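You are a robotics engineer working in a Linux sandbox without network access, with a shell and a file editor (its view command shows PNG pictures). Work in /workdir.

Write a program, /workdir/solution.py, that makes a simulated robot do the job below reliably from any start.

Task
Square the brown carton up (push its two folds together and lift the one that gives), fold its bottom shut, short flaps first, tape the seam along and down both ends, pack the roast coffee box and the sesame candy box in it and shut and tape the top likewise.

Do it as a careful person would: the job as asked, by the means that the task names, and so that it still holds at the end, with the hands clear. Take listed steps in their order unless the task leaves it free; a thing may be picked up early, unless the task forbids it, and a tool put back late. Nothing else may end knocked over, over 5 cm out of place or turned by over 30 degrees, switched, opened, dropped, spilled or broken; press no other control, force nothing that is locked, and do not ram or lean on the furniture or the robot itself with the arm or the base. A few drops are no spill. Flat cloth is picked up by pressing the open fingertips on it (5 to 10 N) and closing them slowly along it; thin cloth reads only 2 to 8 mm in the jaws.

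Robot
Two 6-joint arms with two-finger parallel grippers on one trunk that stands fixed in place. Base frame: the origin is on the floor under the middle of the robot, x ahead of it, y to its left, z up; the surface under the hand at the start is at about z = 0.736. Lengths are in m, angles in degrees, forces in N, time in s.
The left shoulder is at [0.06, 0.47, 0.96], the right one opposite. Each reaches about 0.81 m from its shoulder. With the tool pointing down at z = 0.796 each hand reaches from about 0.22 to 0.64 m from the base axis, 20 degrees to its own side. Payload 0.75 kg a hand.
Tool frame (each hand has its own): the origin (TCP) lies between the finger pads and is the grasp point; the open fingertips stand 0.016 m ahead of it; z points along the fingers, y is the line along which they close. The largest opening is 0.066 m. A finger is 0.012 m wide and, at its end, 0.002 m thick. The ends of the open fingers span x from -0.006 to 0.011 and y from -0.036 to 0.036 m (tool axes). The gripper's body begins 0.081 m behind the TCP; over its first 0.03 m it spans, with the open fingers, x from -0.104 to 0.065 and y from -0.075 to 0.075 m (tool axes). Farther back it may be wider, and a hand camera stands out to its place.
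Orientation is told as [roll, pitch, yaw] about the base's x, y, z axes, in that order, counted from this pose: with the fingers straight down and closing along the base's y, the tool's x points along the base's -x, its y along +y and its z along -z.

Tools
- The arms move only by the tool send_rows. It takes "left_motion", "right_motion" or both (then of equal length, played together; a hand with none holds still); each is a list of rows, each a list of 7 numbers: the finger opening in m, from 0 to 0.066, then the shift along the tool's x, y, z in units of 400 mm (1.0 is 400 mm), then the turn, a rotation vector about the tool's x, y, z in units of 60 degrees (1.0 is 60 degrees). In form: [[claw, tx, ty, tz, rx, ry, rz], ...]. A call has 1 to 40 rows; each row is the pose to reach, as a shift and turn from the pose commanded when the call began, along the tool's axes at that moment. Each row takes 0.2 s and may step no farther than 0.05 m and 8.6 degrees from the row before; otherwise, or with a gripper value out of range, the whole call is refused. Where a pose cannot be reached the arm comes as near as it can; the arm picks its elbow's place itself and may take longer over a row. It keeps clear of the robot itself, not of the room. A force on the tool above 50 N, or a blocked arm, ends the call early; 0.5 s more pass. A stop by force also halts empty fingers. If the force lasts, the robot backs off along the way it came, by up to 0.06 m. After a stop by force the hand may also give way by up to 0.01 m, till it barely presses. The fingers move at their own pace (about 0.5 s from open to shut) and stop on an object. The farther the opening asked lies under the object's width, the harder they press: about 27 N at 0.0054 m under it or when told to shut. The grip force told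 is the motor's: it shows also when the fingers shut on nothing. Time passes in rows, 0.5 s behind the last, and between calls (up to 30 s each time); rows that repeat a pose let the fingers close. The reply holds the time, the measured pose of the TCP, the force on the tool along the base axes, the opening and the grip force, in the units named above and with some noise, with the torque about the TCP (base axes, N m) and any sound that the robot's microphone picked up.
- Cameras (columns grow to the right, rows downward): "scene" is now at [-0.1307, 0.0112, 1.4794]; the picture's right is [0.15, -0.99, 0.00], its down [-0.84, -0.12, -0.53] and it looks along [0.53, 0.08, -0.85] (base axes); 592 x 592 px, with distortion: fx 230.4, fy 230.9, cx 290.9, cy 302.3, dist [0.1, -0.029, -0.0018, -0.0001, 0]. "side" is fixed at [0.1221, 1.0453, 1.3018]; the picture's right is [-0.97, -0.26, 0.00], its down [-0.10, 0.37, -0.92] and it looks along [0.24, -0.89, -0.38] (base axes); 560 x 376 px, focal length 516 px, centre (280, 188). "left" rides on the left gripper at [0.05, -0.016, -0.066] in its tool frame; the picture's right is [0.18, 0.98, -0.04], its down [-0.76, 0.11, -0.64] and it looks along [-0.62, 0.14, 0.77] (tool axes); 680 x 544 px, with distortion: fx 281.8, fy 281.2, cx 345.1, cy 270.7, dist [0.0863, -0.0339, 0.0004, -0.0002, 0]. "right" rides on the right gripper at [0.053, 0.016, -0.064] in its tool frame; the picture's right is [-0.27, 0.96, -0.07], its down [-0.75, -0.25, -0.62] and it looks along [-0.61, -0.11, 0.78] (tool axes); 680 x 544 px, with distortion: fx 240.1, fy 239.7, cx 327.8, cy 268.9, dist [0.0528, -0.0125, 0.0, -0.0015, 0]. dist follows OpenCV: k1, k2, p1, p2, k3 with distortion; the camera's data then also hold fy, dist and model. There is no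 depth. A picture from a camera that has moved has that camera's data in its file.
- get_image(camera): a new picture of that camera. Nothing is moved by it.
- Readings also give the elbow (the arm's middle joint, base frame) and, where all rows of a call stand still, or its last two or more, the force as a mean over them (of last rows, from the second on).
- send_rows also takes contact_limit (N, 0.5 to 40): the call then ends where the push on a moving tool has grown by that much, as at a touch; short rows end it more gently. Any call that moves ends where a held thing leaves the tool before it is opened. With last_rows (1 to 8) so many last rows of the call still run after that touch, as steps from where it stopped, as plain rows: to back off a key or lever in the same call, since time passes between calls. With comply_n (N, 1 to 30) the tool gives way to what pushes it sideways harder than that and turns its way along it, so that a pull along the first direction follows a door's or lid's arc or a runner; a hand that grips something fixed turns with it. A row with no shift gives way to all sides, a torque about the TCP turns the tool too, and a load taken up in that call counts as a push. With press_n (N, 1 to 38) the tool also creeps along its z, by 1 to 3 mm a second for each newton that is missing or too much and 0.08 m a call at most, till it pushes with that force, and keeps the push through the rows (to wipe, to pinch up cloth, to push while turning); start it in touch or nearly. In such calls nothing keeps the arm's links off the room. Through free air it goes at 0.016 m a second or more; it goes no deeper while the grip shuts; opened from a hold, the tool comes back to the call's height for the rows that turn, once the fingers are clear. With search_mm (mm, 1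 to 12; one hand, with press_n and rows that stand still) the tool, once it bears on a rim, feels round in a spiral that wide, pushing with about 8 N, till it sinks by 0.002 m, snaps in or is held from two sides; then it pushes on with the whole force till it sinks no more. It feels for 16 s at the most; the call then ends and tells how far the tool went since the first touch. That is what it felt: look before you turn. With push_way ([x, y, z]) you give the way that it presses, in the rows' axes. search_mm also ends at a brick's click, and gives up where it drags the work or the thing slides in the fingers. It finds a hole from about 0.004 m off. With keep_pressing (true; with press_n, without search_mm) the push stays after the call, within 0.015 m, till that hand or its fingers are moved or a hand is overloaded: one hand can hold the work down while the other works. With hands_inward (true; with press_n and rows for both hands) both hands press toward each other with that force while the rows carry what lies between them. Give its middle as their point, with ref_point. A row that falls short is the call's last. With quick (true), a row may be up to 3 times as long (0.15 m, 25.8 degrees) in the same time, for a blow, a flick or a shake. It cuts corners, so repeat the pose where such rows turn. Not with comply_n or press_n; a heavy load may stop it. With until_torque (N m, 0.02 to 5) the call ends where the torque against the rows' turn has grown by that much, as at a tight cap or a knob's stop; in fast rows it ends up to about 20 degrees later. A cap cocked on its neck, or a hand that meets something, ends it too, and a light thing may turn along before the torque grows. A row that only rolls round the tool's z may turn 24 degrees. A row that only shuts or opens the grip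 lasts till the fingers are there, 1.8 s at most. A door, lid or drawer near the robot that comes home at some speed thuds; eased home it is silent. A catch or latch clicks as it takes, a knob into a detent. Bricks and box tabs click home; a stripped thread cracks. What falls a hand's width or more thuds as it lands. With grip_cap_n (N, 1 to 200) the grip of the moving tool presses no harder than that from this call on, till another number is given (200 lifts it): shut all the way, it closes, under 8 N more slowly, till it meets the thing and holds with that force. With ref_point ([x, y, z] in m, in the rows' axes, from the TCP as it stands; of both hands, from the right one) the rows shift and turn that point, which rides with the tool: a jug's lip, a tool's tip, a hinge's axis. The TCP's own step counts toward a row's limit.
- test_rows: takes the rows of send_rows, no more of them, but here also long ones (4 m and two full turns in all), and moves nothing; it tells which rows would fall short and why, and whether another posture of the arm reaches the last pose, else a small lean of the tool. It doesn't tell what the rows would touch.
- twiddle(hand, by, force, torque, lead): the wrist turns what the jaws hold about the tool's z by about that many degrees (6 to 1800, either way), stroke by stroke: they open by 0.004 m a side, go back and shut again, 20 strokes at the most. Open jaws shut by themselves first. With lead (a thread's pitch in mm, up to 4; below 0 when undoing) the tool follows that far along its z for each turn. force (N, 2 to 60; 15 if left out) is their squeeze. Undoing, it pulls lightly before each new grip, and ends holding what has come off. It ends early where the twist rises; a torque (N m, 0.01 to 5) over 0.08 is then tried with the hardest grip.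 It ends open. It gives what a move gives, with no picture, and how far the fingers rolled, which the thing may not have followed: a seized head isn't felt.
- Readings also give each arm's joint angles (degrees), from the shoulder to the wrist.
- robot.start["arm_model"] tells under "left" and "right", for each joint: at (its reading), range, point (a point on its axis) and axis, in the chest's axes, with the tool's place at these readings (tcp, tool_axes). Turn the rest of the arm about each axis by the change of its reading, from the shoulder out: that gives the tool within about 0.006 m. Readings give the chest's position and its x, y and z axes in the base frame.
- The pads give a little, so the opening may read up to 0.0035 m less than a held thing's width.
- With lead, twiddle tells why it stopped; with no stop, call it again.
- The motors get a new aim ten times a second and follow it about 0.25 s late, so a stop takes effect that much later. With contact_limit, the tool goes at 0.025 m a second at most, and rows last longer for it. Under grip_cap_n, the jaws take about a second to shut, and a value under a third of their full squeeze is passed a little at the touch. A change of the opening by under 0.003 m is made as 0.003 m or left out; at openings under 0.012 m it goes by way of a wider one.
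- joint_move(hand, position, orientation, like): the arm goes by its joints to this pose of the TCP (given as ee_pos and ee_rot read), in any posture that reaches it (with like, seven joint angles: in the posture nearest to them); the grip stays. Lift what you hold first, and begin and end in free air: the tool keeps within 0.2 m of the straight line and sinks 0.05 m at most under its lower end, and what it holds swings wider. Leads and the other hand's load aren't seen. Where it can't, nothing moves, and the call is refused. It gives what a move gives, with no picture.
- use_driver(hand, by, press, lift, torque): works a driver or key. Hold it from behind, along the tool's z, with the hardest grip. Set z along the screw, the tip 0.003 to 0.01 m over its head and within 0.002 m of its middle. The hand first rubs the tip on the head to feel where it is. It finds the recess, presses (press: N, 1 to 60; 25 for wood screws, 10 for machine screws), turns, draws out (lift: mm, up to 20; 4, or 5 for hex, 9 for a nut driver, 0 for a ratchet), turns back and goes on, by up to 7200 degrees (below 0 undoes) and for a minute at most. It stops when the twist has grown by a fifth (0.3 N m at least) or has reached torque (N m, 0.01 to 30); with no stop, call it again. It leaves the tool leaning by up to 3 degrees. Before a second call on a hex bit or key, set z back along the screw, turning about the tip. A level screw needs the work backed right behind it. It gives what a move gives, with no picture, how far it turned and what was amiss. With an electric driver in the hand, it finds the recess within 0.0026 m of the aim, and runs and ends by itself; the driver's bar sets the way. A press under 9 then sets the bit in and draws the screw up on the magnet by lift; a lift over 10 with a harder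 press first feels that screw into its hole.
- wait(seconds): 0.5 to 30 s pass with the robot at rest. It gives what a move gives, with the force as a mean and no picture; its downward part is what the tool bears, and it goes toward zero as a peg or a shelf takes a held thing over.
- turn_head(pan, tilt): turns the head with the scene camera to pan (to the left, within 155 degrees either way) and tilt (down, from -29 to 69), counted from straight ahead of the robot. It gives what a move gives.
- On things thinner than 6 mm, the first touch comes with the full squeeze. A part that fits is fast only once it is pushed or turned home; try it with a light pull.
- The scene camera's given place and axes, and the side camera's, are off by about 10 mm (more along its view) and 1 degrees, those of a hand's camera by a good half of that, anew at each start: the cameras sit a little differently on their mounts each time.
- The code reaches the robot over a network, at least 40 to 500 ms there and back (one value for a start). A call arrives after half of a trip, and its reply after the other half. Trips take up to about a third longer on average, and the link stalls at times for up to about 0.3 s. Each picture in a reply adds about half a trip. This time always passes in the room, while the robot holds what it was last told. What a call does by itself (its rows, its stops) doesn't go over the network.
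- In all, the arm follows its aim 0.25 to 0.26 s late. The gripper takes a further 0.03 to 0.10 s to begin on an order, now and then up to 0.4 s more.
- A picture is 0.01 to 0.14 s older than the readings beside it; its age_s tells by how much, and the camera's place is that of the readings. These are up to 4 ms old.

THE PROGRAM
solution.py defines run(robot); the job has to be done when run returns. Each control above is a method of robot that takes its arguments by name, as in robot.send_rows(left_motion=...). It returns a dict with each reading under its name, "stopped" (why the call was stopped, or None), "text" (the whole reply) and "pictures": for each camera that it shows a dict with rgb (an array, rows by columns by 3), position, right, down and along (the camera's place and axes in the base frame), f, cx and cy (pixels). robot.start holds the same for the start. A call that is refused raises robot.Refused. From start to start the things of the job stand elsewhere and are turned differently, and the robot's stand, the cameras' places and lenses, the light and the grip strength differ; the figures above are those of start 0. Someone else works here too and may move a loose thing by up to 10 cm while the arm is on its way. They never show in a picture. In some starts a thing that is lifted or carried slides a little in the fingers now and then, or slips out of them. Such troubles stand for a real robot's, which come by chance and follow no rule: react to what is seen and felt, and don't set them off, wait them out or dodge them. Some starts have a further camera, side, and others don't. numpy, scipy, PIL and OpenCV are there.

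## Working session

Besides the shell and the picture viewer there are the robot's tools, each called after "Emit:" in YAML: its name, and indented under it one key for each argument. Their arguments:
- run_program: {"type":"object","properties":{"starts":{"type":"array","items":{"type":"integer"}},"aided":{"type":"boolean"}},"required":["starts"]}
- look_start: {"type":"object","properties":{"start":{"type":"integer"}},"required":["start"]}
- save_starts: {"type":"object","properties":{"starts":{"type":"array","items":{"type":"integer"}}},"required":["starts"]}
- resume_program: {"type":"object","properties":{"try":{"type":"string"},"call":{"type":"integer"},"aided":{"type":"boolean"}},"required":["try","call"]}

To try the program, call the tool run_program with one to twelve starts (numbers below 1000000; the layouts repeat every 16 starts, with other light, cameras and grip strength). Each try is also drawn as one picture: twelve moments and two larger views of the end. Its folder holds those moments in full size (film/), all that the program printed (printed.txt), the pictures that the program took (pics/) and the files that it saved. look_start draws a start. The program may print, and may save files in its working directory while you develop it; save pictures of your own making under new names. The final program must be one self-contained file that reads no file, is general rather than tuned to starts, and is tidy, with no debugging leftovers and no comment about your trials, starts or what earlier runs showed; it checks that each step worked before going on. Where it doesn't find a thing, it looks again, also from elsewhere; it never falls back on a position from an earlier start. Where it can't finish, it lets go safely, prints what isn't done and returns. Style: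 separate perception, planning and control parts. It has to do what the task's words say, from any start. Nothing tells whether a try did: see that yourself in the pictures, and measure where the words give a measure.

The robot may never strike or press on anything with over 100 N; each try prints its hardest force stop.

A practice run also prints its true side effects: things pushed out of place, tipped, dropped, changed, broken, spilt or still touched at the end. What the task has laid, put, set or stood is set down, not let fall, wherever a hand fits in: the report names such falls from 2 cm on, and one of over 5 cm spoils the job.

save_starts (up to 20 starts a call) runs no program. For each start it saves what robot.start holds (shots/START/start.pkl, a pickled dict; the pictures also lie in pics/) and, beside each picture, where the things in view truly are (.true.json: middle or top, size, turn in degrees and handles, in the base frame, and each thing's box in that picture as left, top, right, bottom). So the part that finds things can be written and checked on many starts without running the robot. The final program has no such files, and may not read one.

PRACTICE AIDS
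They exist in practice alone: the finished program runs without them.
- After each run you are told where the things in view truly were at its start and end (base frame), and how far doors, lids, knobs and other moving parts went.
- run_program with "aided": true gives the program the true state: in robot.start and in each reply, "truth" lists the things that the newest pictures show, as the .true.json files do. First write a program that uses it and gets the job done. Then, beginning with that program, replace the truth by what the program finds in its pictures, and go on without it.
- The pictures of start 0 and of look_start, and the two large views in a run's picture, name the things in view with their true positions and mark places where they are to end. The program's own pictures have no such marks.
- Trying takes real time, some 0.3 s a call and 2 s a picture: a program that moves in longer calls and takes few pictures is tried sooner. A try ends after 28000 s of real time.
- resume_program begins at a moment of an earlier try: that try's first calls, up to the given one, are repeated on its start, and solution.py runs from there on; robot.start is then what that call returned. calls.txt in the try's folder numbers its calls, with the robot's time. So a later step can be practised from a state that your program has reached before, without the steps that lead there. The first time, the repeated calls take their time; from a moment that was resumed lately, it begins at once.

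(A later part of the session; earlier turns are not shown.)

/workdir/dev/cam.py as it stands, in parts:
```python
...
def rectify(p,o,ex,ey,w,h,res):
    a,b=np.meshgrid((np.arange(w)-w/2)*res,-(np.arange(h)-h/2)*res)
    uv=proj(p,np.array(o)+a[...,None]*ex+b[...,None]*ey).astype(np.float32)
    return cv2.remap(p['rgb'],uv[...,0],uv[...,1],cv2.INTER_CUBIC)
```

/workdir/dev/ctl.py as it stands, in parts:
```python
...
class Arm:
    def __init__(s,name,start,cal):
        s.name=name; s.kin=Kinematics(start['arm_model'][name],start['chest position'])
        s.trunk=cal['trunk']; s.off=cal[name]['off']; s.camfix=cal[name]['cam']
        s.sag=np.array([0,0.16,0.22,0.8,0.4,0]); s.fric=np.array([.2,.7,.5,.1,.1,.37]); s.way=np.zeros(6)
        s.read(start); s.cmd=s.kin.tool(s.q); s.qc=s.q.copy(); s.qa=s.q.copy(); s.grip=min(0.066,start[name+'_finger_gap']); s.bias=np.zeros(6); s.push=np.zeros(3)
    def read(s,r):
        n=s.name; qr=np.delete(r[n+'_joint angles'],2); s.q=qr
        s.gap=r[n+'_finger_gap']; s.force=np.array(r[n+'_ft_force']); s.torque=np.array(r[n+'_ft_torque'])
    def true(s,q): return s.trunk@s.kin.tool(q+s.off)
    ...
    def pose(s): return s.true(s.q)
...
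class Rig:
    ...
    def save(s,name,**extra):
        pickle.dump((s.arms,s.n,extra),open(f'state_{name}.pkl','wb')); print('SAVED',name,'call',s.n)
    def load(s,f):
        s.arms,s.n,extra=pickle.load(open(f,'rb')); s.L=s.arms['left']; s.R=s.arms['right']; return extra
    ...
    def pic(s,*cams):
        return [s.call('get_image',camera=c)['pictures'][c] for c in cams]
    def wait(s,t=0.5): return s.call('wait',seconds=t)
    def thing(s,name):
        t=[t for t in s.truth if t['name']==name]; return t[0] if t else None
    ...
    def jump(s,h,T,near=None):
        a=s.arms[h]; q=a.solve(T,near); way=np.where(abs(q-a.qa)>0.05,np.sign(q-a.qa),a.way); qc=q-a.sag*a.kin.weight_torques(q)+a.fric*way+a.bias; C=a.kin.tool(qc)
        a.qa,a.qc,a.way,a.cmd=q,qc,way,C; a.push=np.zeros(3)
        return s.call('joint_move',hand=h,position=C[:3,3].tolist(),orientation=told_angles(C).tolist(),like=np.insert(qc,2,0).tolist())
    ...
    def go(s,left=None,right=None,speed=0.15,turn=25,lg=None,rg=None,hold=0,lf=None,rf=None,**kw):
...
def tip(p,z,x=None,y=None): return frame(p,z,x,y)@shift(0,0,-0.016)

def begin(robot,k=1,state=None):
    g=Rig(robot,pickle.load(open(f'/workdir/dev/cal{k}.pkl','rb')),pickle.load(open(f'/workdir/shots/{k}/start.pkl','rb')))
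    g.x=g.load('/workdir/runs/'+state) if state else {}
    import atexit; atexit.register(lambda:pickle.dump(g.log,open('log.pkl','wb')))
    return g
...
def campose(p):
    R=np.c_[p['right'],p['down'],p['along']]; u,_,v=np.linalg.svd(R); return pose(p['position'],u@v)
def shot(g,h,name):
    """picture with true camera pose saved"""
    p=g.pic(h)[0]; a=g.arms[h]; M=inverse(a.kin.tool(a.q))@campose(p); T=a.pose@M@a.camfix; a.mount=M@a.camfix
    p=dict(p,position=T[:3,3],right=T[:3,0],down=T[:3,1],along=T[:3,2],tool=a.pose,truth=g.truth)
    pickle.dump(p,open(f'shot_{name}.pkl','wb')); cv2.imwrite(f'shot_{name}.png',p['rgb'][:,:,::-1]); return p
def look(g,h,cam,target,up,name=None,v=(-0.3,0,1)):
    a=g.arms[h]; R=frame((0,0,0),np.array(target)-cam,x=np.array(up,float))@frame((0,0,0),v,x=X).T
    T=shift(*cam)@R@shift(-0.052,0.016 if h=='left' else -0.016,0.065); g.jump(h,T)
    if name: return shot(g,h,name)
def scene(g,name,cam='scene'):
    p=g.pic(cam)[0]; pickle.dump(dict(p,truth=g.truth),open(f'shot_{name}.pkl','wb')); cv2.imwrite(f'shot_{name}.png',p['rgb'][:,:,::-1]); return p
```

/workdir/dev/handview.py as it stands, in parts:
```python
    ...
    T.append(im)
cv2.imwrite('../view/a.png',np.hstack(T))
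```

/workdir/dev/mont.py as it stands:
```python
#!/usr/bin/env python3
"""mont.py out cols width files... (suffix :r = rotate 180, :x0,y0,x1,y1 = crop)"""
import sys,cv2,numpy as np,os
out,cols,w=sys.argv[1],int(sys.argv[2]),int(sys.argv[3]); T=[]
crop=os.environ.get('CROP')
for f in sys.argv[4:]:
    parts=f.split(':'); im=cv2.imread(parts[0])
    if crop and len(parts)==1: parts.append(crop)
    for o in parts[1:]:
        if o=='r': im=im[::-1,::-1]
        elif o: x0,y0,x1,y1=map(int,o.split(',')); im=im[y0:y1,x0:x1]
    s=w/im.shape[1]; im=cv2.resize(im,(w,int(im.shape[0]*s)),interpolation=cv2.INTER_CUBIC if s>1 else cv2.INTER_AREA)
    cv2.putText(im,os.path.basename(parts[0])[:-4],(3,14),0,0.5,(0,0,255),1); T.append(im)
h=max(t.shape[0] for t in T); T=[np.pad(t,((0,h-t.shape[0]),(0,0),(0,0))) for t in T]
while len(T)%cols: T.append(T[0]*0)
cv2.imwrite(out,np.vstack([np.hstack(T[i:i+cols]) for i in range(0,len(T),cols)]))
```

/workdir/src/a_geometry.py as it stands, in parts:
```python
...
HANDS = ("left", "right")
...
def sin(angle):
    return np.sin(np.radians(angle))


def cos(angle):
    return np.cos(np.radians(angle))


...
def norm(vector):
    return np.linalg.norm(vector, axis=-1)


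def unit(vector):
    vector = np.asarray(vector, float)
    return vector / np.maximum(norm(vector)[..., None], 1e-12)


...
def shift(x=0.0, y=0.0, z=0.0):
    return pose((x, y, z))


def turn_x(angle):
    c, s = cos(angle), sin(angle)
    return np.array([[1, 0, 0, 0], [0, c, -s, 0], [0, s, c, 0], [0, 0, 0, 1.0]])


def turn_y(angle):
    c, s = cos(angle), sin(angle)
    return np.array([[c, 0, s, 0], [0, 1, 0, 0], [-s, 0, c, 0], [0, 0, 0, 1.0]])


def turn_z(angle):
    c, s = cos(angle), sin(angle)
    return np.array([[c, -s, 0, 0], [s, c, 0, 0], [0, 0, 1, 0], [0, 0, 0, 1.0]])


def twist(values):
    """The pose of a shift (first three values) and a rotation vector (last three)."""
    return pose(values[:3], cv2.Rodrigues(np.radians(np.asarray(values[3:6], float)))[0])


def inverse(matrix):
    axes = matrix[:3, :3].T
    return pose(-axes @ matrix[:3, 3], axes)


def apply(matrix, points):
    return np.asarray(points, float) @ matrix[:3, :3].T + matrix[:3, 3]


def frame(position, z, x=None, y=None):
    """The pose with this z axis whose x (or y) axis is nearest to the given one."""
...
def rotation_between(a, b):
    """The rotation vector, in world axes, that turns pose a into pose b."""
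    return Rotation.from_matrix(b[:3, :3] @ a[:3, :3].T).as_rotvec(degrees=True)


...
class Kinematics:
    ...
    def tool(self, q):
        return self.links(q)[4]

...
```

Emit:
resume_program:
  try: "runs/011_start1"
  call: 18
  aided: true

```text
start 1: the program crashed; ended at 40 s after 6 calls; force stops 0; side effects: none; picture: runs/013_start1/film.png
truly, at the start (base frame, m): brown carton middle [0.355, -0.009, 0.745], turned -109.0 degrees; roast coffee box middle [0.574, 0.076, 0.774], turned 138.0 degrees; brown carton inside top [0.313, 0.005, 0.821], turned -109.0 degrees; sesame candy box middle [0.395, 0.201, 0.764], turned 95.0 degrees; brown carton back wall middle [0.307, -0.152, 0.754], turned to 178.0 degrees (shut 90.0, open 0.0); brown carton back top flap middle [0.392, -0.18, 0.754], turned to 0.0 degrees (shut 90.0, open 0.0); brown carton back bottom flap middle [0.223, -0.123, 0.754], turned to 0.0 degrees (shut 90.0, open 0.0); brown carton front top flap middle [0.439, -0.038, 0.745], turned to 0.0 degrees (shut 90.0, open 0.0); brown carton left wall middle [0.366, 0.024, 0.751], turned to 2.0 degrees (shut 90.0, open 0.0); brown carton front bottom flap middle [0.271, 0.019, 0.745], turned to 0.0 degrees (shut 90.0, open 0.0); brown carton left top flap middle [0.447, -0.003, 0.751], turned to 0.0 degrees (shut 90.0, open 0.0); brown carton left bottom flap middle [0.286, 0.051, 0.751], turned to 0.0 degrees (shut 90.0, open 0.0); red tape gun middle [0.488, -0.407, 0.772], turned 14.0 degrees
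truly, at the end (base frame, m): brown carton middle [0.377, 0.031, 0.745], turned -91.0 degrees; roast coffee box middle [0.499, 0.419, 0.774], turned 138.0 degrees; brown carton inside top [0.332, 0.031, 0.821], turned -91.0 degrees; sesame candy box middle [0.356, 0.47, 0.764], turned 95.0 degrees; red tape gun middle [0.488, -0.407, 0.772], turned 14.0 degrees; brown carton left wall middle [0.377, 0.066, 0.751], turned to 2.0 degrees (shut 90.0, open 0.0); brown carton left bottom flap middle [0.292, 0.067, 0.751], turned to 0.0 degrees (shut 90.0, open 0.0); brown carton left top flap middle [0.462, 0.064, 0.751], turned to 0.0 degrees (shut 90.0, open 0.0); brown carton front bottom flap middle [0.288, 0.032, 0.745], turned to 0.0 degrees (shut 90.0, open 0.0); brown carton front top flap middle [0.466, 0.029, 0.745], turned to 0.0 degrees (shut 90.0, open 0.0); carton leaflet middle [0.757, -0.111, 0.876], turned -88.0 degrees; brown carton back top flap middle [0.463, -0.121, 0.754], turned to 0.0 degrees (shut 90.0, open 0.0); brown carton back wall middle [0.374, -0.119, 0.754], turned to 178.0 degrees (shut 90.0, open 0.0); brown carton back bottom flap middle [0.285, -0.118, 0.754], turned to 0.0 degrees (shut 90.0, open 0.0)
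truly, parts that move: brown carton back wall turns from 90 (shut) to 0 (open) degrees: 178 at the start, 178 to 178 on the way, 178 at the end; brown carton back top flap turns from 90 (shut) to 0 (open) degrees: 0 at the start, 0 to 0 on the way, 0 at the end; brown carton back bottom flap turns from 90 (shut) to 0 (open) degrees: 0 at the start, 0 to 0 on the way, 0 at the end; brown carton front top flap turns from 90 (shut) to 0 (open) degrees: 0 at the start, 0 to 0 on the way, 0 at the end; brown carton left wall turns from 90 (shut) to 0 (open) degrees: 2 at the start, 2 to 2 on the way, 2 at the end; brown carton front bottom flap turns from 90 (shut) to 0 (open) degrees: 0 at the start, 0 to 0 on the way, 0 at the end; brown carton left top flap turns from 90 (shut) to 0 (open) degrees: 0 at the start, 0 to 0 on the way, 0 at the end; brown carton left bottom flap turns from 90 (shut) to 0 (open) degrees: 0 at the start, 0 to 0 on the way, 0 at the end
{'name': 'red tape gun', 'centre': [0.488, -0.407, 0.772], 'size': [0.307, 0.125, 0.058], 'yaw': 14.0, 'tilt': 0, 'foot_top_z': [0.743, 0.801], 'handles': [[0.401, -0.446, 0.772]]}
Traceback (most recent call last):
  File "solution.py", line 11, in run
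    look(g,'right',apply(N,(0.13,-0.03,0.17)),apply(N,(0.16,-0.03,0)),-N[:3,0],'g3')
    ~~~~^^^^^^^^^^^^^^^^^^^^^^^^^^^^^^^^^^^^^^^^^^^^^^^^^^^^^^^^^^^^^^^^^^^^^^^^^^^^
  File "/workdir/dev/ctl.py", line 106, in look
    T=shift(*cam)@R@shift(-0.052,0.016 if h=='left' else -0.016,0.065); g.jump(h,T)
                                                                        ~~~~~~^^^^^
  File "/workdir/dev/ctl.py", line 46, in jump
    a=s.arms[h]; q=a.solve(T,near); way=np.where(abs(q-a.qa)>0.05,np.sign(q-a.qa),a.way); qc=q-a.sag*a.kin.weight_torques(q)+a.fric*way+a.bias; C=a.kin.tool(qc)
                   ~~~~~~~^^^^^^^^
  File "/workdir/dev/ctl.py", line 23, in solve
    if q is None: raise Failure(f'{s.name} cannot reach {T[:3,3]} z={T[:3,2]}')
                  ^^^^^^^^^^^^^^^^^^^^^^^^^^^^^^^^^^^^^^^^^^^^^^^^^^^^^^^^^^^^^
a_geometry.Failure: right cannot reach [ 0.668 -0.41   0.842] z=[-0.113 -0.028 -0.993]
```

```bash
cd /workdir && cat > dev/dry.py <<'EOF'
"""dry run of an experiment: only checks reach"""
import sys,os,json; sys.path.insert(0,'/workdir/dev')
import ctl,runpy,pickle,builtins
from ctl import *
k=int(sys.argv[1]) if len(sys.argv)>1 else 1
S=pickle.load(open(f'/workdir/shots/{k}/start.pkl','rb')); S['truth']=json.load(open(f'/workdir/shots/{k}/pics/000_scene.true.json'))['things']
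def call(s,name,**kw):
    s.n+=1
    for a in s.arms.values(): a.q=a.qa.copy()
    for h in HANDS:
        if h+'_motion' in kw:
            R=np.array([[0]*7]+kw[h+'_motion']); P=[twist(np.r_[r[1:4]*.4,r[4:]*60]) for r in R]
            for A,B in zip(P,P[1:]):
                if norm((A-B)[:3,3])>0.05 or norm(rotation_between(A,B))>8.6: sys.stderr.write(f'STEP too long call {s.n} {h}\n')
    return dict(S,stopped=None)
Rig.call=call
class R: start=S
os.makedirs('/tmp/dry',exist_ok=True); os.chdir('/tmp/dry'); builtins.print=lambda *a,**k:None
runpy.run_path('/workdir/solution.py')['run'](R); sys.stderr.write('dry ok\n')
EOF
sed -i 's/(0.13,-0.03,0.17)),apply(N,(0.16,-0.03,0))/(0.12,-0.03,0.15)),apply(N,(0.18,-0.03,0))/' solution.py; python3 dev/dry.py 2>&1 | tail -8
```

```text
dry ok
```

Emit:
resume_program:
  try: "runs/011_start1"
  call: 18
  aided: true

```text
start 1: the program ran to its end; ended at 61 s after 21 calls; force stops 0; side effects: parcel gun is still touched; picture: runs/014_start1/film.png
truly, at the start (base frame, m): brown carton middle [0.355, -0.009, 0.745], turned -109.0 degrees; roast coffee box middle [0.574, 0.076, 0.774], turned 138.0 degrees; brown carton inside top [0.313, 0.005, 0.821], turned -109.0 degrees; sesame candy box middle [0.395, 0.201, 0.764], turned 95.0 degrees; brown carton back wall middle [0.307, -0.152, 0.754], turned to 178.0 degrees (shut 90.0, open 0.0); brown carton back top flap middle [0.392, -0.18, 0.754], turned to 0.0 degrees (shut 90.0, open 0.0); brown carton back bottom flap middle [0.223, -0.123, 0.754], turned to 0.0 degrees (shut 90.0, open 0.0); brown carton front top flap middle [0.439, -0.038, 0.745], turned to 0.0 degrees (shut 90.0, open 0.0); brown carton left wall middle [0.366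, 0.024, 0.751], turned to 2.0 degrees (shut 90.0, open 0.0); brown carton front bottom flap middle [0.271, 0.019, 0.745], turned to 0.0 degrees (shut 90.0, open 0.0); brown carton left top flap middle [0.447, -0.003, 0.751], turned to 0.0 degrees (shut 90.0, open 0.0); brown carton left bottom flap middle [0.286, 0.051, 0.751], turned to 0.0 degrees (shut 90.0, open 0.0); red tape gun middle [0.488, -0.407, 0.772], turned 14.0 degrees
truly, at the end (base frame, m): brown carton middle [0.377, 0.031, 0.745], turned -91.0 degrees; roast coffee box middle [0.499, 0.419, 0.774], turned 138.0 degrees; brown carton inside top [0.332, 0.031, 0.821], turned -91.0 degrees; sesame candy box middle [0.356, 0.47, 0.764], turned 95.0 degrees; red tape gun middle [0.486, -0.408, 0.838], turned 13.0 degrees; brown carton left wall middle [0.377, 0.066, 0.751], turned to 2.0 degrees (shut 90.0, open 0.0); brown carton left bottom flap middle [0.292, 0.067, 0.751], turned to 0.0 degrees (shut 90.0, open 0.0); brown carton left top flap middle [0.462, 0.064, 0.751], turned to 0.0 degrees (shut 90.0, open 0.0); brown carton front bottom flap middle [0.288, 0.032, 0.745], turned to 0.0 degrees (shut 90.0, open 0.0); brown carton right top flap middle [0.458, -0.156, 0.747], turned to -0.0 degrees (shut 90.0, open 0.0); brown carton front top flap middle [0.466, 0.029, 0.745], turned to 0.0 degrees (shut 90.0, open 0.0); brown carton back top flap middle [0.463, -0.121, 0.754], turned to 0.0 degrees (shut 90.0, open 0.0); brown carton back wall middle [0.374, -0.119, 0.754], turned to 178.0 degrees (shut 90.0, open 0.0); brown carton back bottom flap middle [0.285, -0.118, 0.754], turned to 0.0 degrees (shut 90.0, open 0.0)
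truly, parts that move: brown carton back wall turns from 90 (shut) to 0 (open) degrees: 178 at the start, 178 to 178 on the way, 178 at the end; brown carton back top flap turns from 90 (shut) to 0 (open) degrees: 0 at the start, 0 to 0 on the way, 0 at the end; brown carton back bottom flap turns from 90 (shut) to 0 (open) degrees: 0 at the start, 0 to 0 on the way, 0 at the end; brown carton front top flap turns from 90 (shut) to 0 (open) degrees: 0 at the start, 0 to 0 on the way, 0 at the end; brown carton left wall turns from 90 (shut) to 0 (open) degrees: 2 at the start, 2 to 2 on the way, 2 at the end; brown carton front bottom flap turns from 90 (shut) to 0 (open) degrees: 0 at the start, 0 to 0 on the way, 0 at the end; brown carton left top flap turns from 90 (shut) to 0 (open) degrees: 0 at the start, 0 to 0 on the way, 0 at the end; brown carton left bottom flap turns from 90 (shut) to 0 (open) degrees: 0 at the start, 0 to 0 on the way, 0 at the end
{'name': 'red tape gun', 'centre': [0.488, -0.407, 0.772], 'size': [0.307, 0.125, 0.058], 'yaw': 14.0, 'tilt': 0, 'foot_top_z': [0.743, 0.801], 'handles': [[0.401, -0.446, 0.772]]}
SAVED gun call 31
at 32 | l p[0.351 0.25  0.952] e[ 1. -0.  2.] F[ 5. -4. -0.] g66.0 | r p[ 0.434 -0.44   0.765] e[-0. -1. -2.] F[1. 0. 1.] g66.0 | bbf=0 btf=0 bw=178 fbf=0 ftf=0 lbf=0 ltf=0 lw=2 rtf=-0 rw=2
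shut 33 | l p[0.351 0.25  0.952] e[ 1. -0.  2.] F[ 4. -3. -1.] g66.0 | r p[ 0.434 -0.44   0.764] e[-1. -1. -3.] F[ 1. -2.  4.] g21.6 | bbf=0 btf=0 bw=178 fbf=0 ftf=0 lbf=0 ltf=0 lw=2 rtf=-0 rw=2
{'name': 'red tape gun', 'centre': [0.488, -0.408, 0.772], 'size': [0.307, 0.125, 0.058], 'yaw': 14.0, 'tilt': 0, 'foot_top_z': [0.743, 0.801], 'handles': [[0.401, -0.447, 0.772]]}
up 35 | l p[0.351 0.25  0.952] e[ 1. -0.  2.] F[ 4. -4. -0.] g66.0 | r p[ 0.432 -0.44   0.864] e[-2. -1. -3.] F[ 0.  0. -7.] g21.6 | bbf=0 btf=0 bw=178 fbf=0 ftf=0 lbf=0 ltf=0 lw=2
{'name': 'red tape gun', 'centre': [0.486, -0.408, 0.838], 'size': [0.307, 0.125, 0.058], 'yaw': 13.0, 'tilt': 29, 'foot_top_z': [0.736, 0.94], 'handles': [[0.41, -0.443, 0.884]]} [-0.19  0.07  0.03]
{'name': 'red tape gun', 'centre': [0.486, -0.408, 0.838], 'size': [0.307, 0.125, 0.058], 'yaw': 13.0, 'tilt': 29, 'foot_top_z': [0.736, 0.941], 'handles': [[0.41, -0.443, 0.884]]}
```

```bash
cd /workdir && cat > /tmp/r.py <<'EOF'
import sys; sys.path.insert(0,'/workdir/dev')
from ctl import *; import cam
d='runs/014_start1/'; N=shift(0.488,-0.407,0.7427)@turn_z(14)
def rect(n,c,z,w,h,res):
    p=pickle.load(open(d+f'shot_{n}.pkl','rb')); im=cam.rectify(p,apply(N,(*c,z)),N[:3,0],N[:3,1],w,h,res).copy()
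    for x in np.arange(-0.2,0.2,0.01):
        for y in np.arange(-0.1,0.1,0.01):
            u=(int(w/2+(x-c[0])/res),int(h/2-(y-c[1])/res)); big=round(x*100)%5==0 and round(y*100)%5==0
            cv2.circle(im,u,3 if big else 1,(0,0,255),-1)
            if big: cv2.putText(im,f'{x*1e3:.0f},{y*1e3:.0f}',u,0,0.4,(0,0,255))
    print(n,apply(inverse(N),p['position']))
    return im
a=np.hstack([rect('g1',(-0.035,0),0.05,700,400,0.0004),rect('g3',(0.105,-0.02),0.054,600,400,0.00025)])
b=np.hstack([cv2.resize(cv2.imread(d+f'shot_{n}.png')[:,:,::-1],(650,520)) for n in('g4','g5')])
cv2.imwrite('view/a.png',np.vstack([a,b])[:,:,::-1])
EOF
python3 /tmp/r.py
```

```text
g1 [-0.053  0.023  0.276]
g3 [0.107 0.012 0.207]
```

View /workdir/view/a.png

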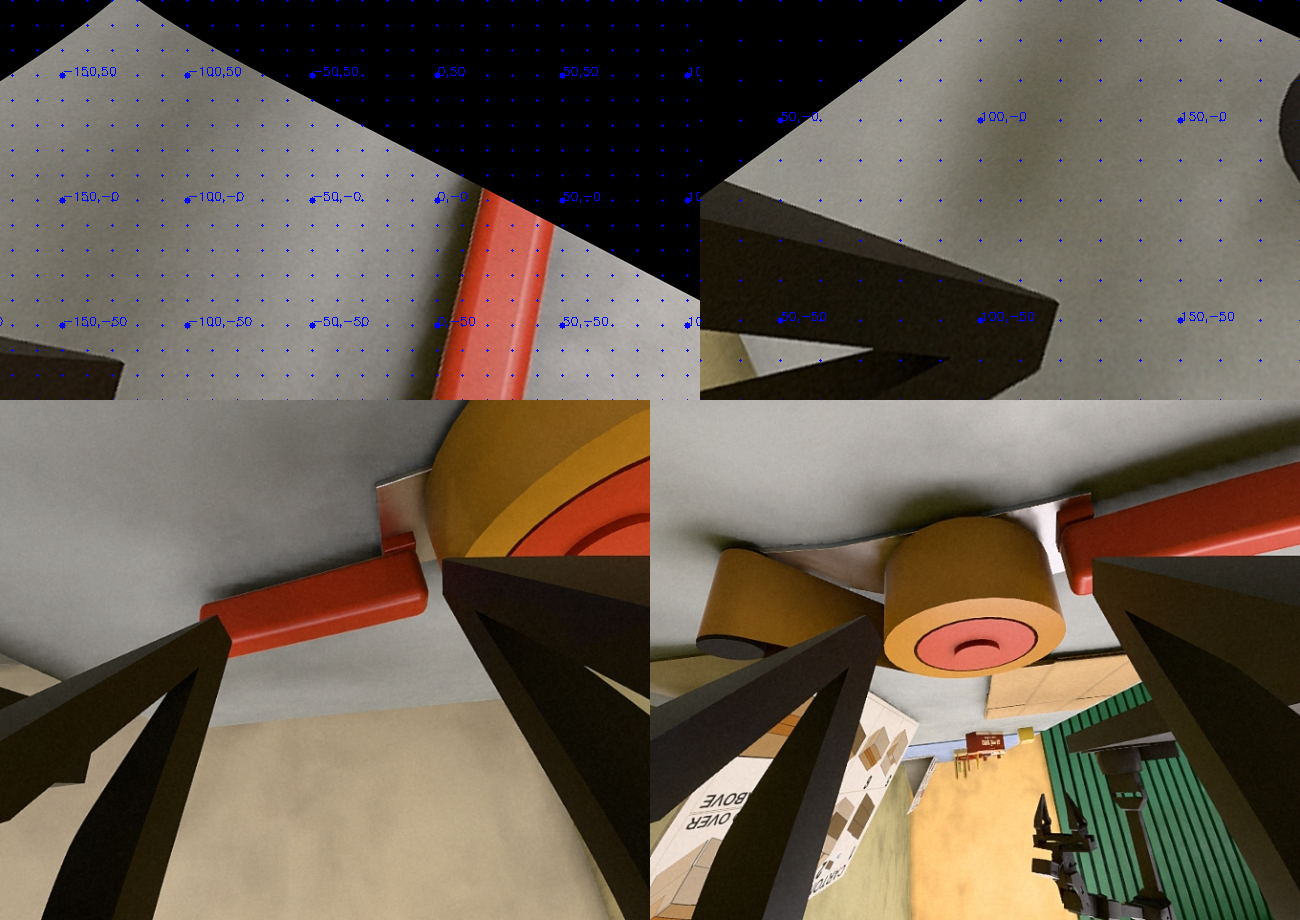

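```bash
cd /workdir && python3 - <<'EOF'
s=open('dev/ctl.py').read()
s=s.replace("M=inverse(a.kin.tool(a.q))@campose(p); T=a.pose@M@a.camfix; a.mount=M@a.camfix","T=a.pose@a.camfix")
open('dev/ctl.py','w').write(s)
s=open('/tmp/r.py').read()
s=s.replace("'rb')); im=","'rb')); T=p['tool']@pickle.load(open('dev/cal1.pkl','rb'))['right']['cam']; p=dict(p,position=T[:3,3],right=T[:3,0],down=T[:3,1],along=T[:3,2]); im=")
s=s.replace("('g4','g5')","('h0','h1')")
open('/tmp/r.py','w').write(s)
EOF
python3 /tmp/r.py
```

```text
g1 [-0.047 -0.022  0.213]
g3 [ 0.136 -0.033  0.152]
```

View /workdir/view/a.png

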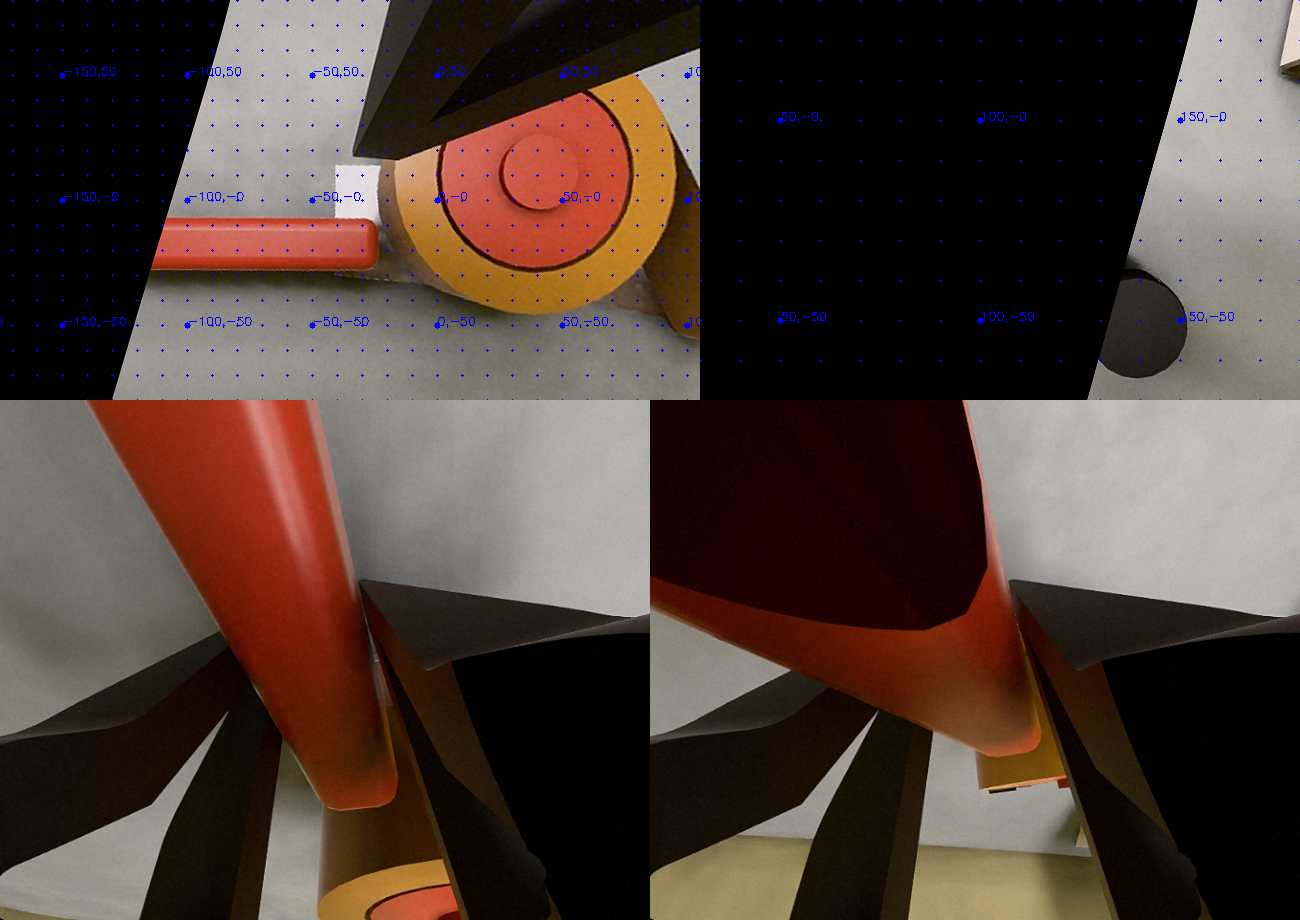

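```bash
cd /workdir && cat >> dev/ctl.py <<'EOF'
def gunrel(g,H,tag=''):
    """H: tool pose in gun frame"""
    g.pic('scene'); t=g.thing('red tape gun')
    if not t: g.pic('right'); t=g.thing('red tape gun')
    I=H@inverse(g.R.pose); c=apply(I,t['centre'])-[0,0,0.029]; h=apply(I,t['handles'][0])-[-0.094,-0.017,0.029]
    print(tag,g.n,'gun dev centre',(c*1e3).round(0),'handle',(h*1e3).round(0),'tilt',t['tilt'],'F',g.R.force.round(1),'T',g.R.torque.round(2),'gap',round(g.R.gap*1e3,1),'dq',(g.R.q-g.R.qa).round(1))
EOF
cat > solution.py <<'EOF'
import sys; sys.path.insert(0,'/workdir/dev')
from ctl import *
def run(robot):
    g=begin(robot,1,'014_start1/state_gun.pkl'); G=g.x['G']; N=g.x['N']; zt=0.7427
    t=42; H=frame((-0.043,-0.0175,0.021),(sin(t),0,-cos(t)),x=-X); T=N@H
    g.go(right=[T@shift(0,0,-0.1),T]); g.go(rg=0,hold=4,grip_cap_n=200); gunrel(g,H,'shut'); shot(g,'right','h0')
    g.save('gripped',G=G,N=N,H=H)
    U=shift(0,0,0.06)@N
    g.go(right=U@H,speed=0.04); gunrel(g,H,'up'); shot(g,'right','h1')
    g.wait(5); gunrel(g,H,'wait')
    g.go(right=shift(0,0,-0.015)@U@H,speed=0.04); gunrel(g,H,'down')
    g.go(right=[shift(0,0,0.12)@N@turn_x(a)@H for a in(45,90)],speed=0.05); gunrel(g,H,'rolled');  shot(g,'right','h2')
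    g.go(right=shift(0,0,0.10)@N@turn_x(90)@H,speed=0.05); gunrel(g,H,'down')
    g.wait(5); gunrel(g,H,'wait'); scene(g,'s')
EOF
python3 dev/dry.py 2>&1 | tail -3
```

```text
dry ok
```

Emit:
resume_program:
  try: "runs/014_start1"
  call: 31
  aided: true

```text
start 1: the program ran to its end; ended at 77 s after 19 calls; force stops 0; side effects: parcel gun is still touched; picture: runs/015_start1/film.png
truly, at the start (base frame, m): brown carton middle [0.355, -0.009, 0.745], turned -109.0 degrees; roast coffee box middle [0.574, 0.076, 0.774], turned 138.0 degrees; brown carton inside top [0.313, 0.005, 0.821], turned -109.0 degrees; sesame candy box middle [0.395, 0.201, 0.764], turned 95.0 degrees; brown carton back wall middle [0.307, -0.152, 0.754], turned to 178.0 degrees (shut 90.0, open 0.0); brown carton back top flap middle [0.392, -0.18, 0.754], turned to 0.0 degrees (shut 90.0, open 0.0); brown carton back bottom flap middle [0.223, -0.123, 0.754], turned to 0.0 degrees (shut 90.0, open 0.0); brown carton front top flap middle [0.439, -0.038, 0.745], turned to 0.0 degrees (shut 90.0, open 0.0); brown carton left wall middle [0.366, 0.024, 0.751], turned to 2.0 degrees (shut 90.0, open 0.0); brown carton front bottom flap middle [0.271, 0.019, 0.745], turned to 0.0 degrees (shut 90.0, open 0.0); brown carton left top flap middle [0.447, -0.003, 0.751], turned to 0.0 degrees (shut 90.0, open 0.0); brown carton left bottom flap middle [0.286, 0.051, 0.751], turned to 0.0 degrees (shut 90.0, open 0.0); red tape gun middle [0.488, -0.407, 0.772], turned 14.0 degrees
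truly, at the end (base frame, m): brown carton middle [0.377, 0.031, 0.745], turned -91.0 degrees; roast coffee box middle [0.499, 0.419, 0.774], turned 138.0 degrees; brown carton inside top [0.332, 0.031, 0.821], turned -91.0 degrees; sesame candy box middle [0.356, 0.47, 0.764], turned 95.0 degrees; red tape gun middle [0.507, -0.435, 0.835], turned 8.0 degrees; brown carton left wall middle [0.377, 0.066, 0.751], turned to 2.0 degrees (shut 90.0, open 0.0); brown carton left bottom flap middle [0.292, 0.067, 0.751], turned to 0.0 degrees (shut 90.0, open 0.0); brown carton left top flap middle [0.462, 0.064, 0.751], turned to 0.0 degrees (shut 90.0, open 0.0); brown carton front bottom flap middle [0.288, 0.032, 0.745], turned to 0.0 degrees (shut 90.0, open 0.0); brown carton front top flap middle [0.466, 0.029, 0.745], turned to 0.0 degrees (shut 90.0, open 0.0); brown carton back top flap middle [0.463, -0.121, 0.754], turned to 0.0 degrees (shut 90.0, open 0.0); brown carton back wall middle [0.374, -0.119, 0.754], turned to 178.0 degrees (shut 90.0, open 0.0); brown carton back bottom flap middle [0.285, -0.118, 0.754], turned to 0.0 degrees (shut 90.0, open 0.0); carton leaflet middle [0.757, -0.111, 0.876], turned -88.0 degrees
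truly, parts that move: brown carton back wall turns from 90 (shut) to 0 (open) degrees: 178 at the start, 178 to 178 on the way, 178 at the end; brown carton back top flap turns from 90 (shut) to 0 (open) degrees: 0 at the start, 0 to 0 on the way, 0 at the end; brown carton back bottom flap turns from 90 (shut) to 0 (open) degrees: 0 at the start, 0 to 0 on the way, 0 at the end; brown carton front top flap turns from 90 (shut) to 0 (open) degrees: 0 at the start, 0 to 0 on the way, 0 at the end; brown carton left wall turns from 90 (shut) to 0 (open) degrees: 2 at the start, 2 to 2 on the way, 2 at the end; brown carton front bottom flap turns from 90 (shut) to 0 (open) degrees: 0 at the start, 0 to 0 on the way, 0 at the end; brown carton left top flap turns from 90 (shut) to 0 (open) degrees: 0 at the start, 0 to 0 on the way, 0 at the end; brown carton left bottom flap turns from 90 (shut) to 0 (open) degrees: 0 at the start, 0 to 0 on the way, 0 at the end
shut 34 gun dev centre [11.  0.  5.] handle [12.  1. -5.] tilt 6 F [-3.2 -0.9  7.6] T [-0.14  1.02 -0.07] gap 21.6 dq [ 0.1  0.1  0.   0.3  0.1 -0.2]
SAVED gripped call 35
up 37 gun dev centre [11.  0.  5.] handle [12.  1. -5.] tilt 5 F [ 2.3  0.6 -8.7] T [-0.15  0.17  0.05] gap 21.6 dq [ 0.2  0.6  0.3 -1.3 -0.3  1.2]
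wait 40 gun dev centre [11. -0.  5.] handle [12.  1. -5.] tilt 5 F [ 3.3 -0.3 -7.2] T [-0.16  0.36 -0.04] gap 21.6 dq [ 0.2  0.5  0.3 -0.1 -0.4  0.4]
down 42 gun dev centre [11.  0.  4.] handle [12.  1. -6.] tilt 5 F [ 2.  -0.5 -1.9] T [-0.17  0.42 -0.05] gap 21.6 dq [ 0.2  0.5  0.3  0.6 -0.4 -0.9]
rolled 44 gun dev centre [12. -1.  4.] handle [13. -0. -6.] tilt 90 F [-3.2  2.8 -0.7] T [-0.19  0.35  0.05] gap 21.6 dq [ 0.1  0.3  0.  -0.5 -0.6  0.6]
down 47 gun dev centre [13. -1.  5.] handle [14.  1. -5.] tilt 90 F [-1.9  1.5 -0.9] T [-0.12  0.48 -0.01] gap 21.6 dq [ 0.1  0.4 -0.  -0.5 -0.4  0.9]
wait 49 gun dev centre [12. -3.  4.] handle [13. -1. -5.] tilt 90 F [-3.2  1.5  0. ] T [-0.12  0.46 -0.01] gap 21.6 dq [ 0.   0.4 -0.1 -0.5 -0.4  0.8]
```

```bash
cd /workdir && python3 - <<'EOF'
s=open('/tmp/r.py').read()
s=s[:s.index('a=np.hstack')]+"""
a=np.hstack([rect('g2',(0.11,-0.02),0.054,600,500,0.00025),cv2.resize(cv2.imread('runs/015_start1/shot_s.png')[130:380,250:550,::-1],(600,500),interpolation=cv2.INTER_CUBIC)])
cv2.imwrite('view/a.png',a[:,:,::-1])
"""
exec(s)
EOF
```

```text
g2 [ 0.094 -0.033  0.196]
```

View /workdir/view/a.png

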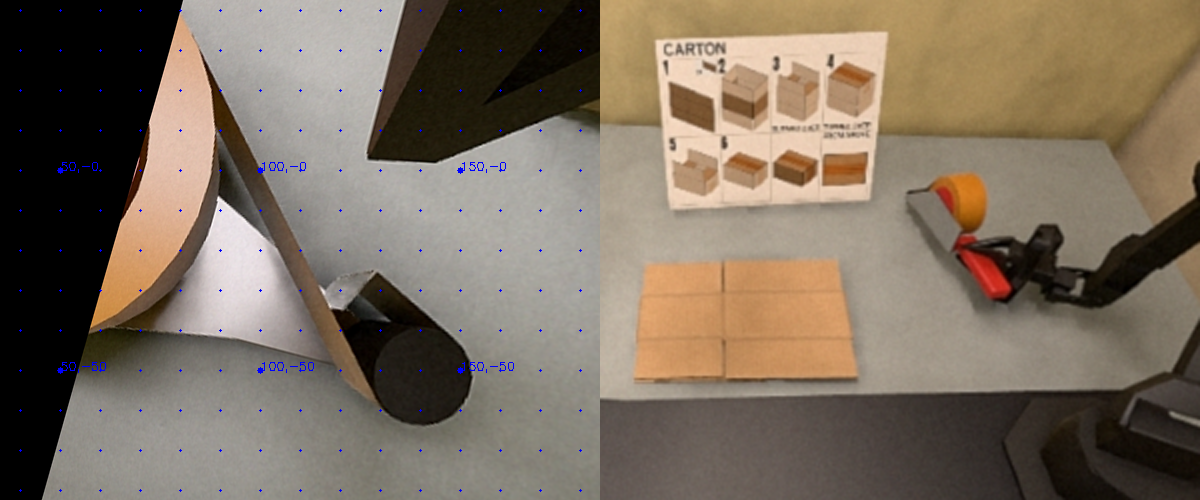

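```bash
cd /workdir
cat > solution.py <<'EOF'
import sys; sys.path.insert(0,'/workdir/dev')
from ctl import *
ROLLER=np.array([0.1405,-0.051,0.029])
def gun(p,d,phi):
    d=unit(d); return frame(p,np.cross(Z,d),x=-(cos(phi)*Z+sin(phi)*d))@shift(*-ROLLER)
def run(robot):
    g=begin(robot,1,'015_start1/state_gripped.pkl'); G=g.x['G']; N=g.x['N']; zt=0.7427
    H=inverse(shift(0.0115,0,0.034)@turn_y(-6)@shift(0,0,-0.029))@g.x['H']
    g.go(right=[shift(0,0,0.06)@g.R.aim]+[shift(0,0,0.12)@N@turn_x(a)@H for a in(45,90)],speed=0.1)
    P=lambda x,z,phi:gun((x,-0.15,zt+0.012+0.0122+z),-X,phi)@H
    g.go(right=P(0.47,0.04,30)); gunrel(g,H,'over')
    L=lambda z:tip((0.4,0.02,zt+z),(0,-0.7,-1),x=Y)
    g.jump('left',L(0.08)); g.go(L(0.002),speed=0.06); shot(g,'left','a0')
    g.save('over',G=G,N=N,H=H)
    g.go(right=P(0.47,0.0,30),speed=0.04); gunrel(g,H,'touch'); shot(g,'left','a1')
    g.go(right=P(0.47,-0.012,30),speed=0.04); gunrel(g,H,'press'); shot(g,'left','a2')
    for i,x in enumerate((0.44,0.40,0.35)):
        g.go(right=P(x,-0.012,30),speed=0.04); gunrel(g,H,f'x{x}'); shot(g,'left',f'b{i}')
    g.save('laid',G=G,N=N,H=H)
    for i,phi in enumerate((0,-20,-35)):
        g.go(right=P(0.35,-0.003,phi),speed=0.08); gunrel(g,H,f'phi{phi}'); shot(g,'left',f'c{i}')
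    print([t for t in g.truth if 'carton' not in t['name']])
EOF
python3 dev/dry.py 2>&1 | tail -3
```

```text
dry ok
```

Emit:
resume_program:
  try: "runs/015_start1"
  call: 35
  aided: true

```text
start 1: the program ran to its end; ended at 83 s after 30 calls; force stops 0; side effects: gift carton left is still touched; parcel gun is still touched; picture: runs/016_start1/film.png
truly, at the start (base frame, m): brown carton middle [0.355, -0.009, 0.745], turned -109.0 degrees; roast coffee box middle [0.574, 0.076, 0.774], turned 138.0 degrees; brown carton inside top [0.313, 0.005, 0.821], turned -109.0 degrees; sesame candy box middle [0.395, 0.201, 0.764], turned 95.0 degrees; brown carton back wall middle [0.307, -0.152, 0.754], turned to 178.0 degrees (shut 90.0, open 0.0); brown carton back top flap middle [0.392, -0.18, 0.754], turned to 0.0 degrees (shut 90.0, open 0.0); brown carton back bottom flap middle [0.223, -0.123, 0.754], turned to 0.0 degrees (shut 90.0, open 0.0); brown carton front top flap middle [0.439, -0.038, 0.745], turned to 0.0 degrees (shut 90.0, open 0.0); brown carton left wall middle [0.366, 0.024, 0.751], turned to 2.0 degrees (shut 90.0, open 0.0); brown carton front bottom flap middle [0.271, 0.019, 0.745], turned to 0.0 degrees (shut 90.0, open 0.0); brown carton left top flap middle [0.447, -0.003, 0.751], turned to 0.0 degrees (shut 90.0, open 0.0); brown carton left bottom flap middle [0.286, 0.051, 0.751], turned to 0.0 degrees (shut 90.0, open 0.0); red tape gun middle [0.488, -0.407, 0.772], turned 14.0 degrees
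truly, at the end (base frame, m): brown carton middle [0.382, 0.021, 0.745], turned -91.0 degrees; roast coffee box middle [0.499, 0.419, 0.774], turned 138.0 degrees; brown carton inside top [0.338, 0.022, 0.821], turned -91.0 degrees; sesame candy box middle [0.356, 0.47, 0.764], turned 95.0 degrees; brown carton left wall middle [0.383, 0.056, 0.751], turned to 2.0 degrees (shut 90.0, open 0.0); brown carton front top flap middle [0.471, 0.02, 0.745], turned to 0.0 degrees (shut 90.0, open 0.0); brown carton left top flap middle [0.468, 0.055, 0.751], turned to 0.1 degrees (shut 90.0, open 0.0); red tape gun middle [0.471, -0.15, 0.85], turned -177.0 degrees; brown carton front bottom flap middle [0.294, 0.023, 0.745], turned to 0.0 degrees (shut 90.0, open 0.0); brown carton left bottom flap middle [0.298, 0.058, 0.751], turned to 0.0 degrees (shut 90.0, open 0.0); brown carton back top flap middle [0.468, -0.13, 0.753], turned to 0.5 degrees (shut 90.0, open 0.0); brown carton back wall middle [0.379, -0.129, 0.754], turned to 178.0 degrees (shut 90.0, open 0.0); brown carton back bottom flap middle [0.291, -0.127, 0.754], turned to 0.0 degrees (shut 90.0, open 0.0); carton leaflet middle [0.757, -0.111, 0.876], turned -88.0 degrees
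truly, parts that move: brown carton back wall turns from 90 (shut) to 0 (open) degrees: 178 at the start, 178 to 178 on the way, 178 at the end; brown carton back top flap turns from 90 (shut) to 0 (open) degrees: 0 at the start, 0 to 0.6 on the way, 0.5 at the end; brown carton back bottom flap turns from 90 (shut) to 0 (open) degrees: 0 at the start, 0 to 0 on the way, 0 at the end; brown carton front top flap turns from 90 (shut) to 0 (open) degrees: 0 at the start, 0 to 0 on the way, 0 at the end; brown carton left wall turns from 90 (shut) to 0 (open) degrees: 2 at the start, 2 to 2 on the way, 2 at the end; brown carton front bottom flap turns from 90 (shut) to 0 (open) degrees: 0 at the start, 0 to 0 on the way, 0 at the end; brown carton left top flap turns from 90 (shut) to 0 (open) degrees: 0 at the start, 0 to 0.1 on the way, 0.1 at the end; brown carton left bottom flap turns from 90 (shut) to 0 (open) degrees: 0 at the start, 0 to 0 on the way, 0 at the end
over 38 gun dev centre [ 0. -1.  0.] handle [ 1.  0. -1.] tilt 89 F [-3.9 -3.4 -4.7] T [0.05 0.21 0.  ] gap 21.6 dq [ 0.1  0.5  0.6  0.3 -0.4 -0.1]
SAVED over call 41
touch 43 gun dev centre [ 0. -3. -1.] handle [ 0. -1. -1.] tilt 90 F [0.8 0.  3.6] T [-0.08 -0.09 -0.1 ] gap 21.6 dq [ 0.1  0.  -0.4 -0.  -0.2 -0.2]
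press 46 gun dev centre [-0. -1.  1.] handle [ 0. -2. -2.] tilt 90 F [0.7 1.3 8.8] T [-0.07 -0.38 -0.02] gap 21.6 dq [ 0.2 -0.7 -0.5  0.5  0.1 -0.8]
x0.44 49 gun dev centre [-1. -1.  1.] handle [-0. -3. -1.] tilt 90 F [5.  1.8 2.2] T [ 0.06 -0.49  0.05] gap 21.6 dq [-0.4 -0.8 -0.4  0.2  0.2 -1. ]
x0.4 52 gun dev centre [-1. -1.  0.] handle [ 0. -3. -2.] tilt 90 F [4.3 2.3 2.8] T [ 0.02 -0.49  0.05] gap 21.6 dq [-0.4 -0.8 -0.4  0.4  0.2 -1.3]
x0.35 55 gun dev centre [-0. -0.  1.] handle [ 0. -3. -1.] tilt 90 F [3.1 1.  3.6] T [-0.13 -0.42 -0.05] gap 21.6 dq [ 0.  -1.  -0.4  0.3 -0.  -1.1]
SAVED laid call 56
phi0 58 gun dev centre [-1. -0.  2.] handle [-1.  1. -3.] tilt 88 F [-3.6 -2.4  1.2] T [ 0.01  0.1  -0.06] gap 21.6 dq [ 0.1 -0.2  0.1  0.9 -0.4 -0. ]
phi-20 61 gun dev centre [-1. -2.  0.] handle [-1.  0. -3.] tilt 88 F [-5.5 -2.1  0.4] T [ 0.13  0.28 -0.03] gap 21.6 dq [-0.1  0.2 -0.   0.4 -0.   0.1]
phi-35 64 gun dev centre [-1. -1.  0.] handle [-1.  2. -3.] tilt 89 F [-8.6 -2.6  0.7] T [0.05 0.28 0.01] gap 21.6 dq [ 0.1  0.1  0.2  0.1 -0.1 -0. ]
[{'name': 'roast coffee box', 'centre': [0.499, 0.419, 0.774], 'size': [0.124, 0.054, 0.062], 'yaw': 138.0, 'tilt': 0, 'foot_top_z': [0.743, 0.805]}, {'name': 'sesame candy box', 'centre': [0.356, 0.47, 0.764], 'size': [0.114, 0.052, 0.041], 'yaw': 95.0, 'tilt': 0, 'foot_top_z': [0.743, 0.784]}, {'name': 'red tape gun', 'centre': [0.471, -0.15, 0.85], 'size': [0.307, 0.125, 0.058], 'yaw': -177.0, 'tilt': 89, 'foot_top_z': [0.689, 1.011], 'handles': [[0.514, -0.147, 0.935]]}]
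```

```bash
cd /workdir && python3 dev/mont.py view/a.png 3 450 runs/016_start1/shot_{a0,a1,a2,b0,b1,b2,c0,c1,c2}.png:r
```

```text
(no output)
```

View /workdir/view/a.png

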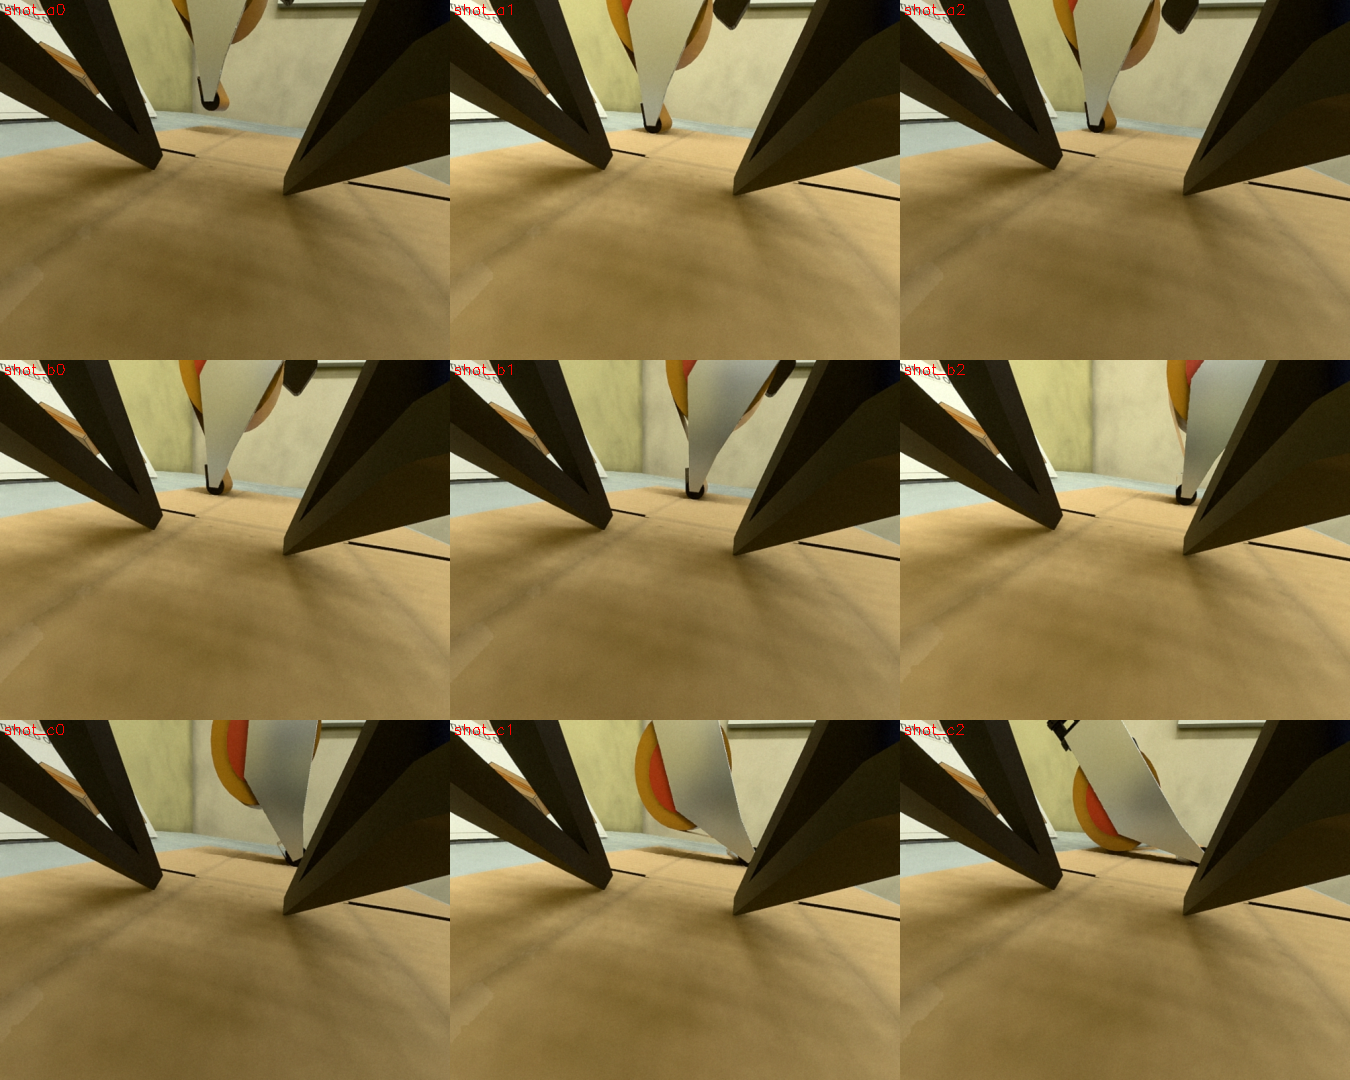

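```bash
cd /workdir && f=$(ls runs/016_start1/pics/*_scene.png | tail -5); python3 dev/mont.py view/a.png 3 450 $(for x in $f; do echo $x:270,210,420,340; done) runs/016_start1/shot_b1.png:r:240,130,440,260
```

```text
(no output)
```

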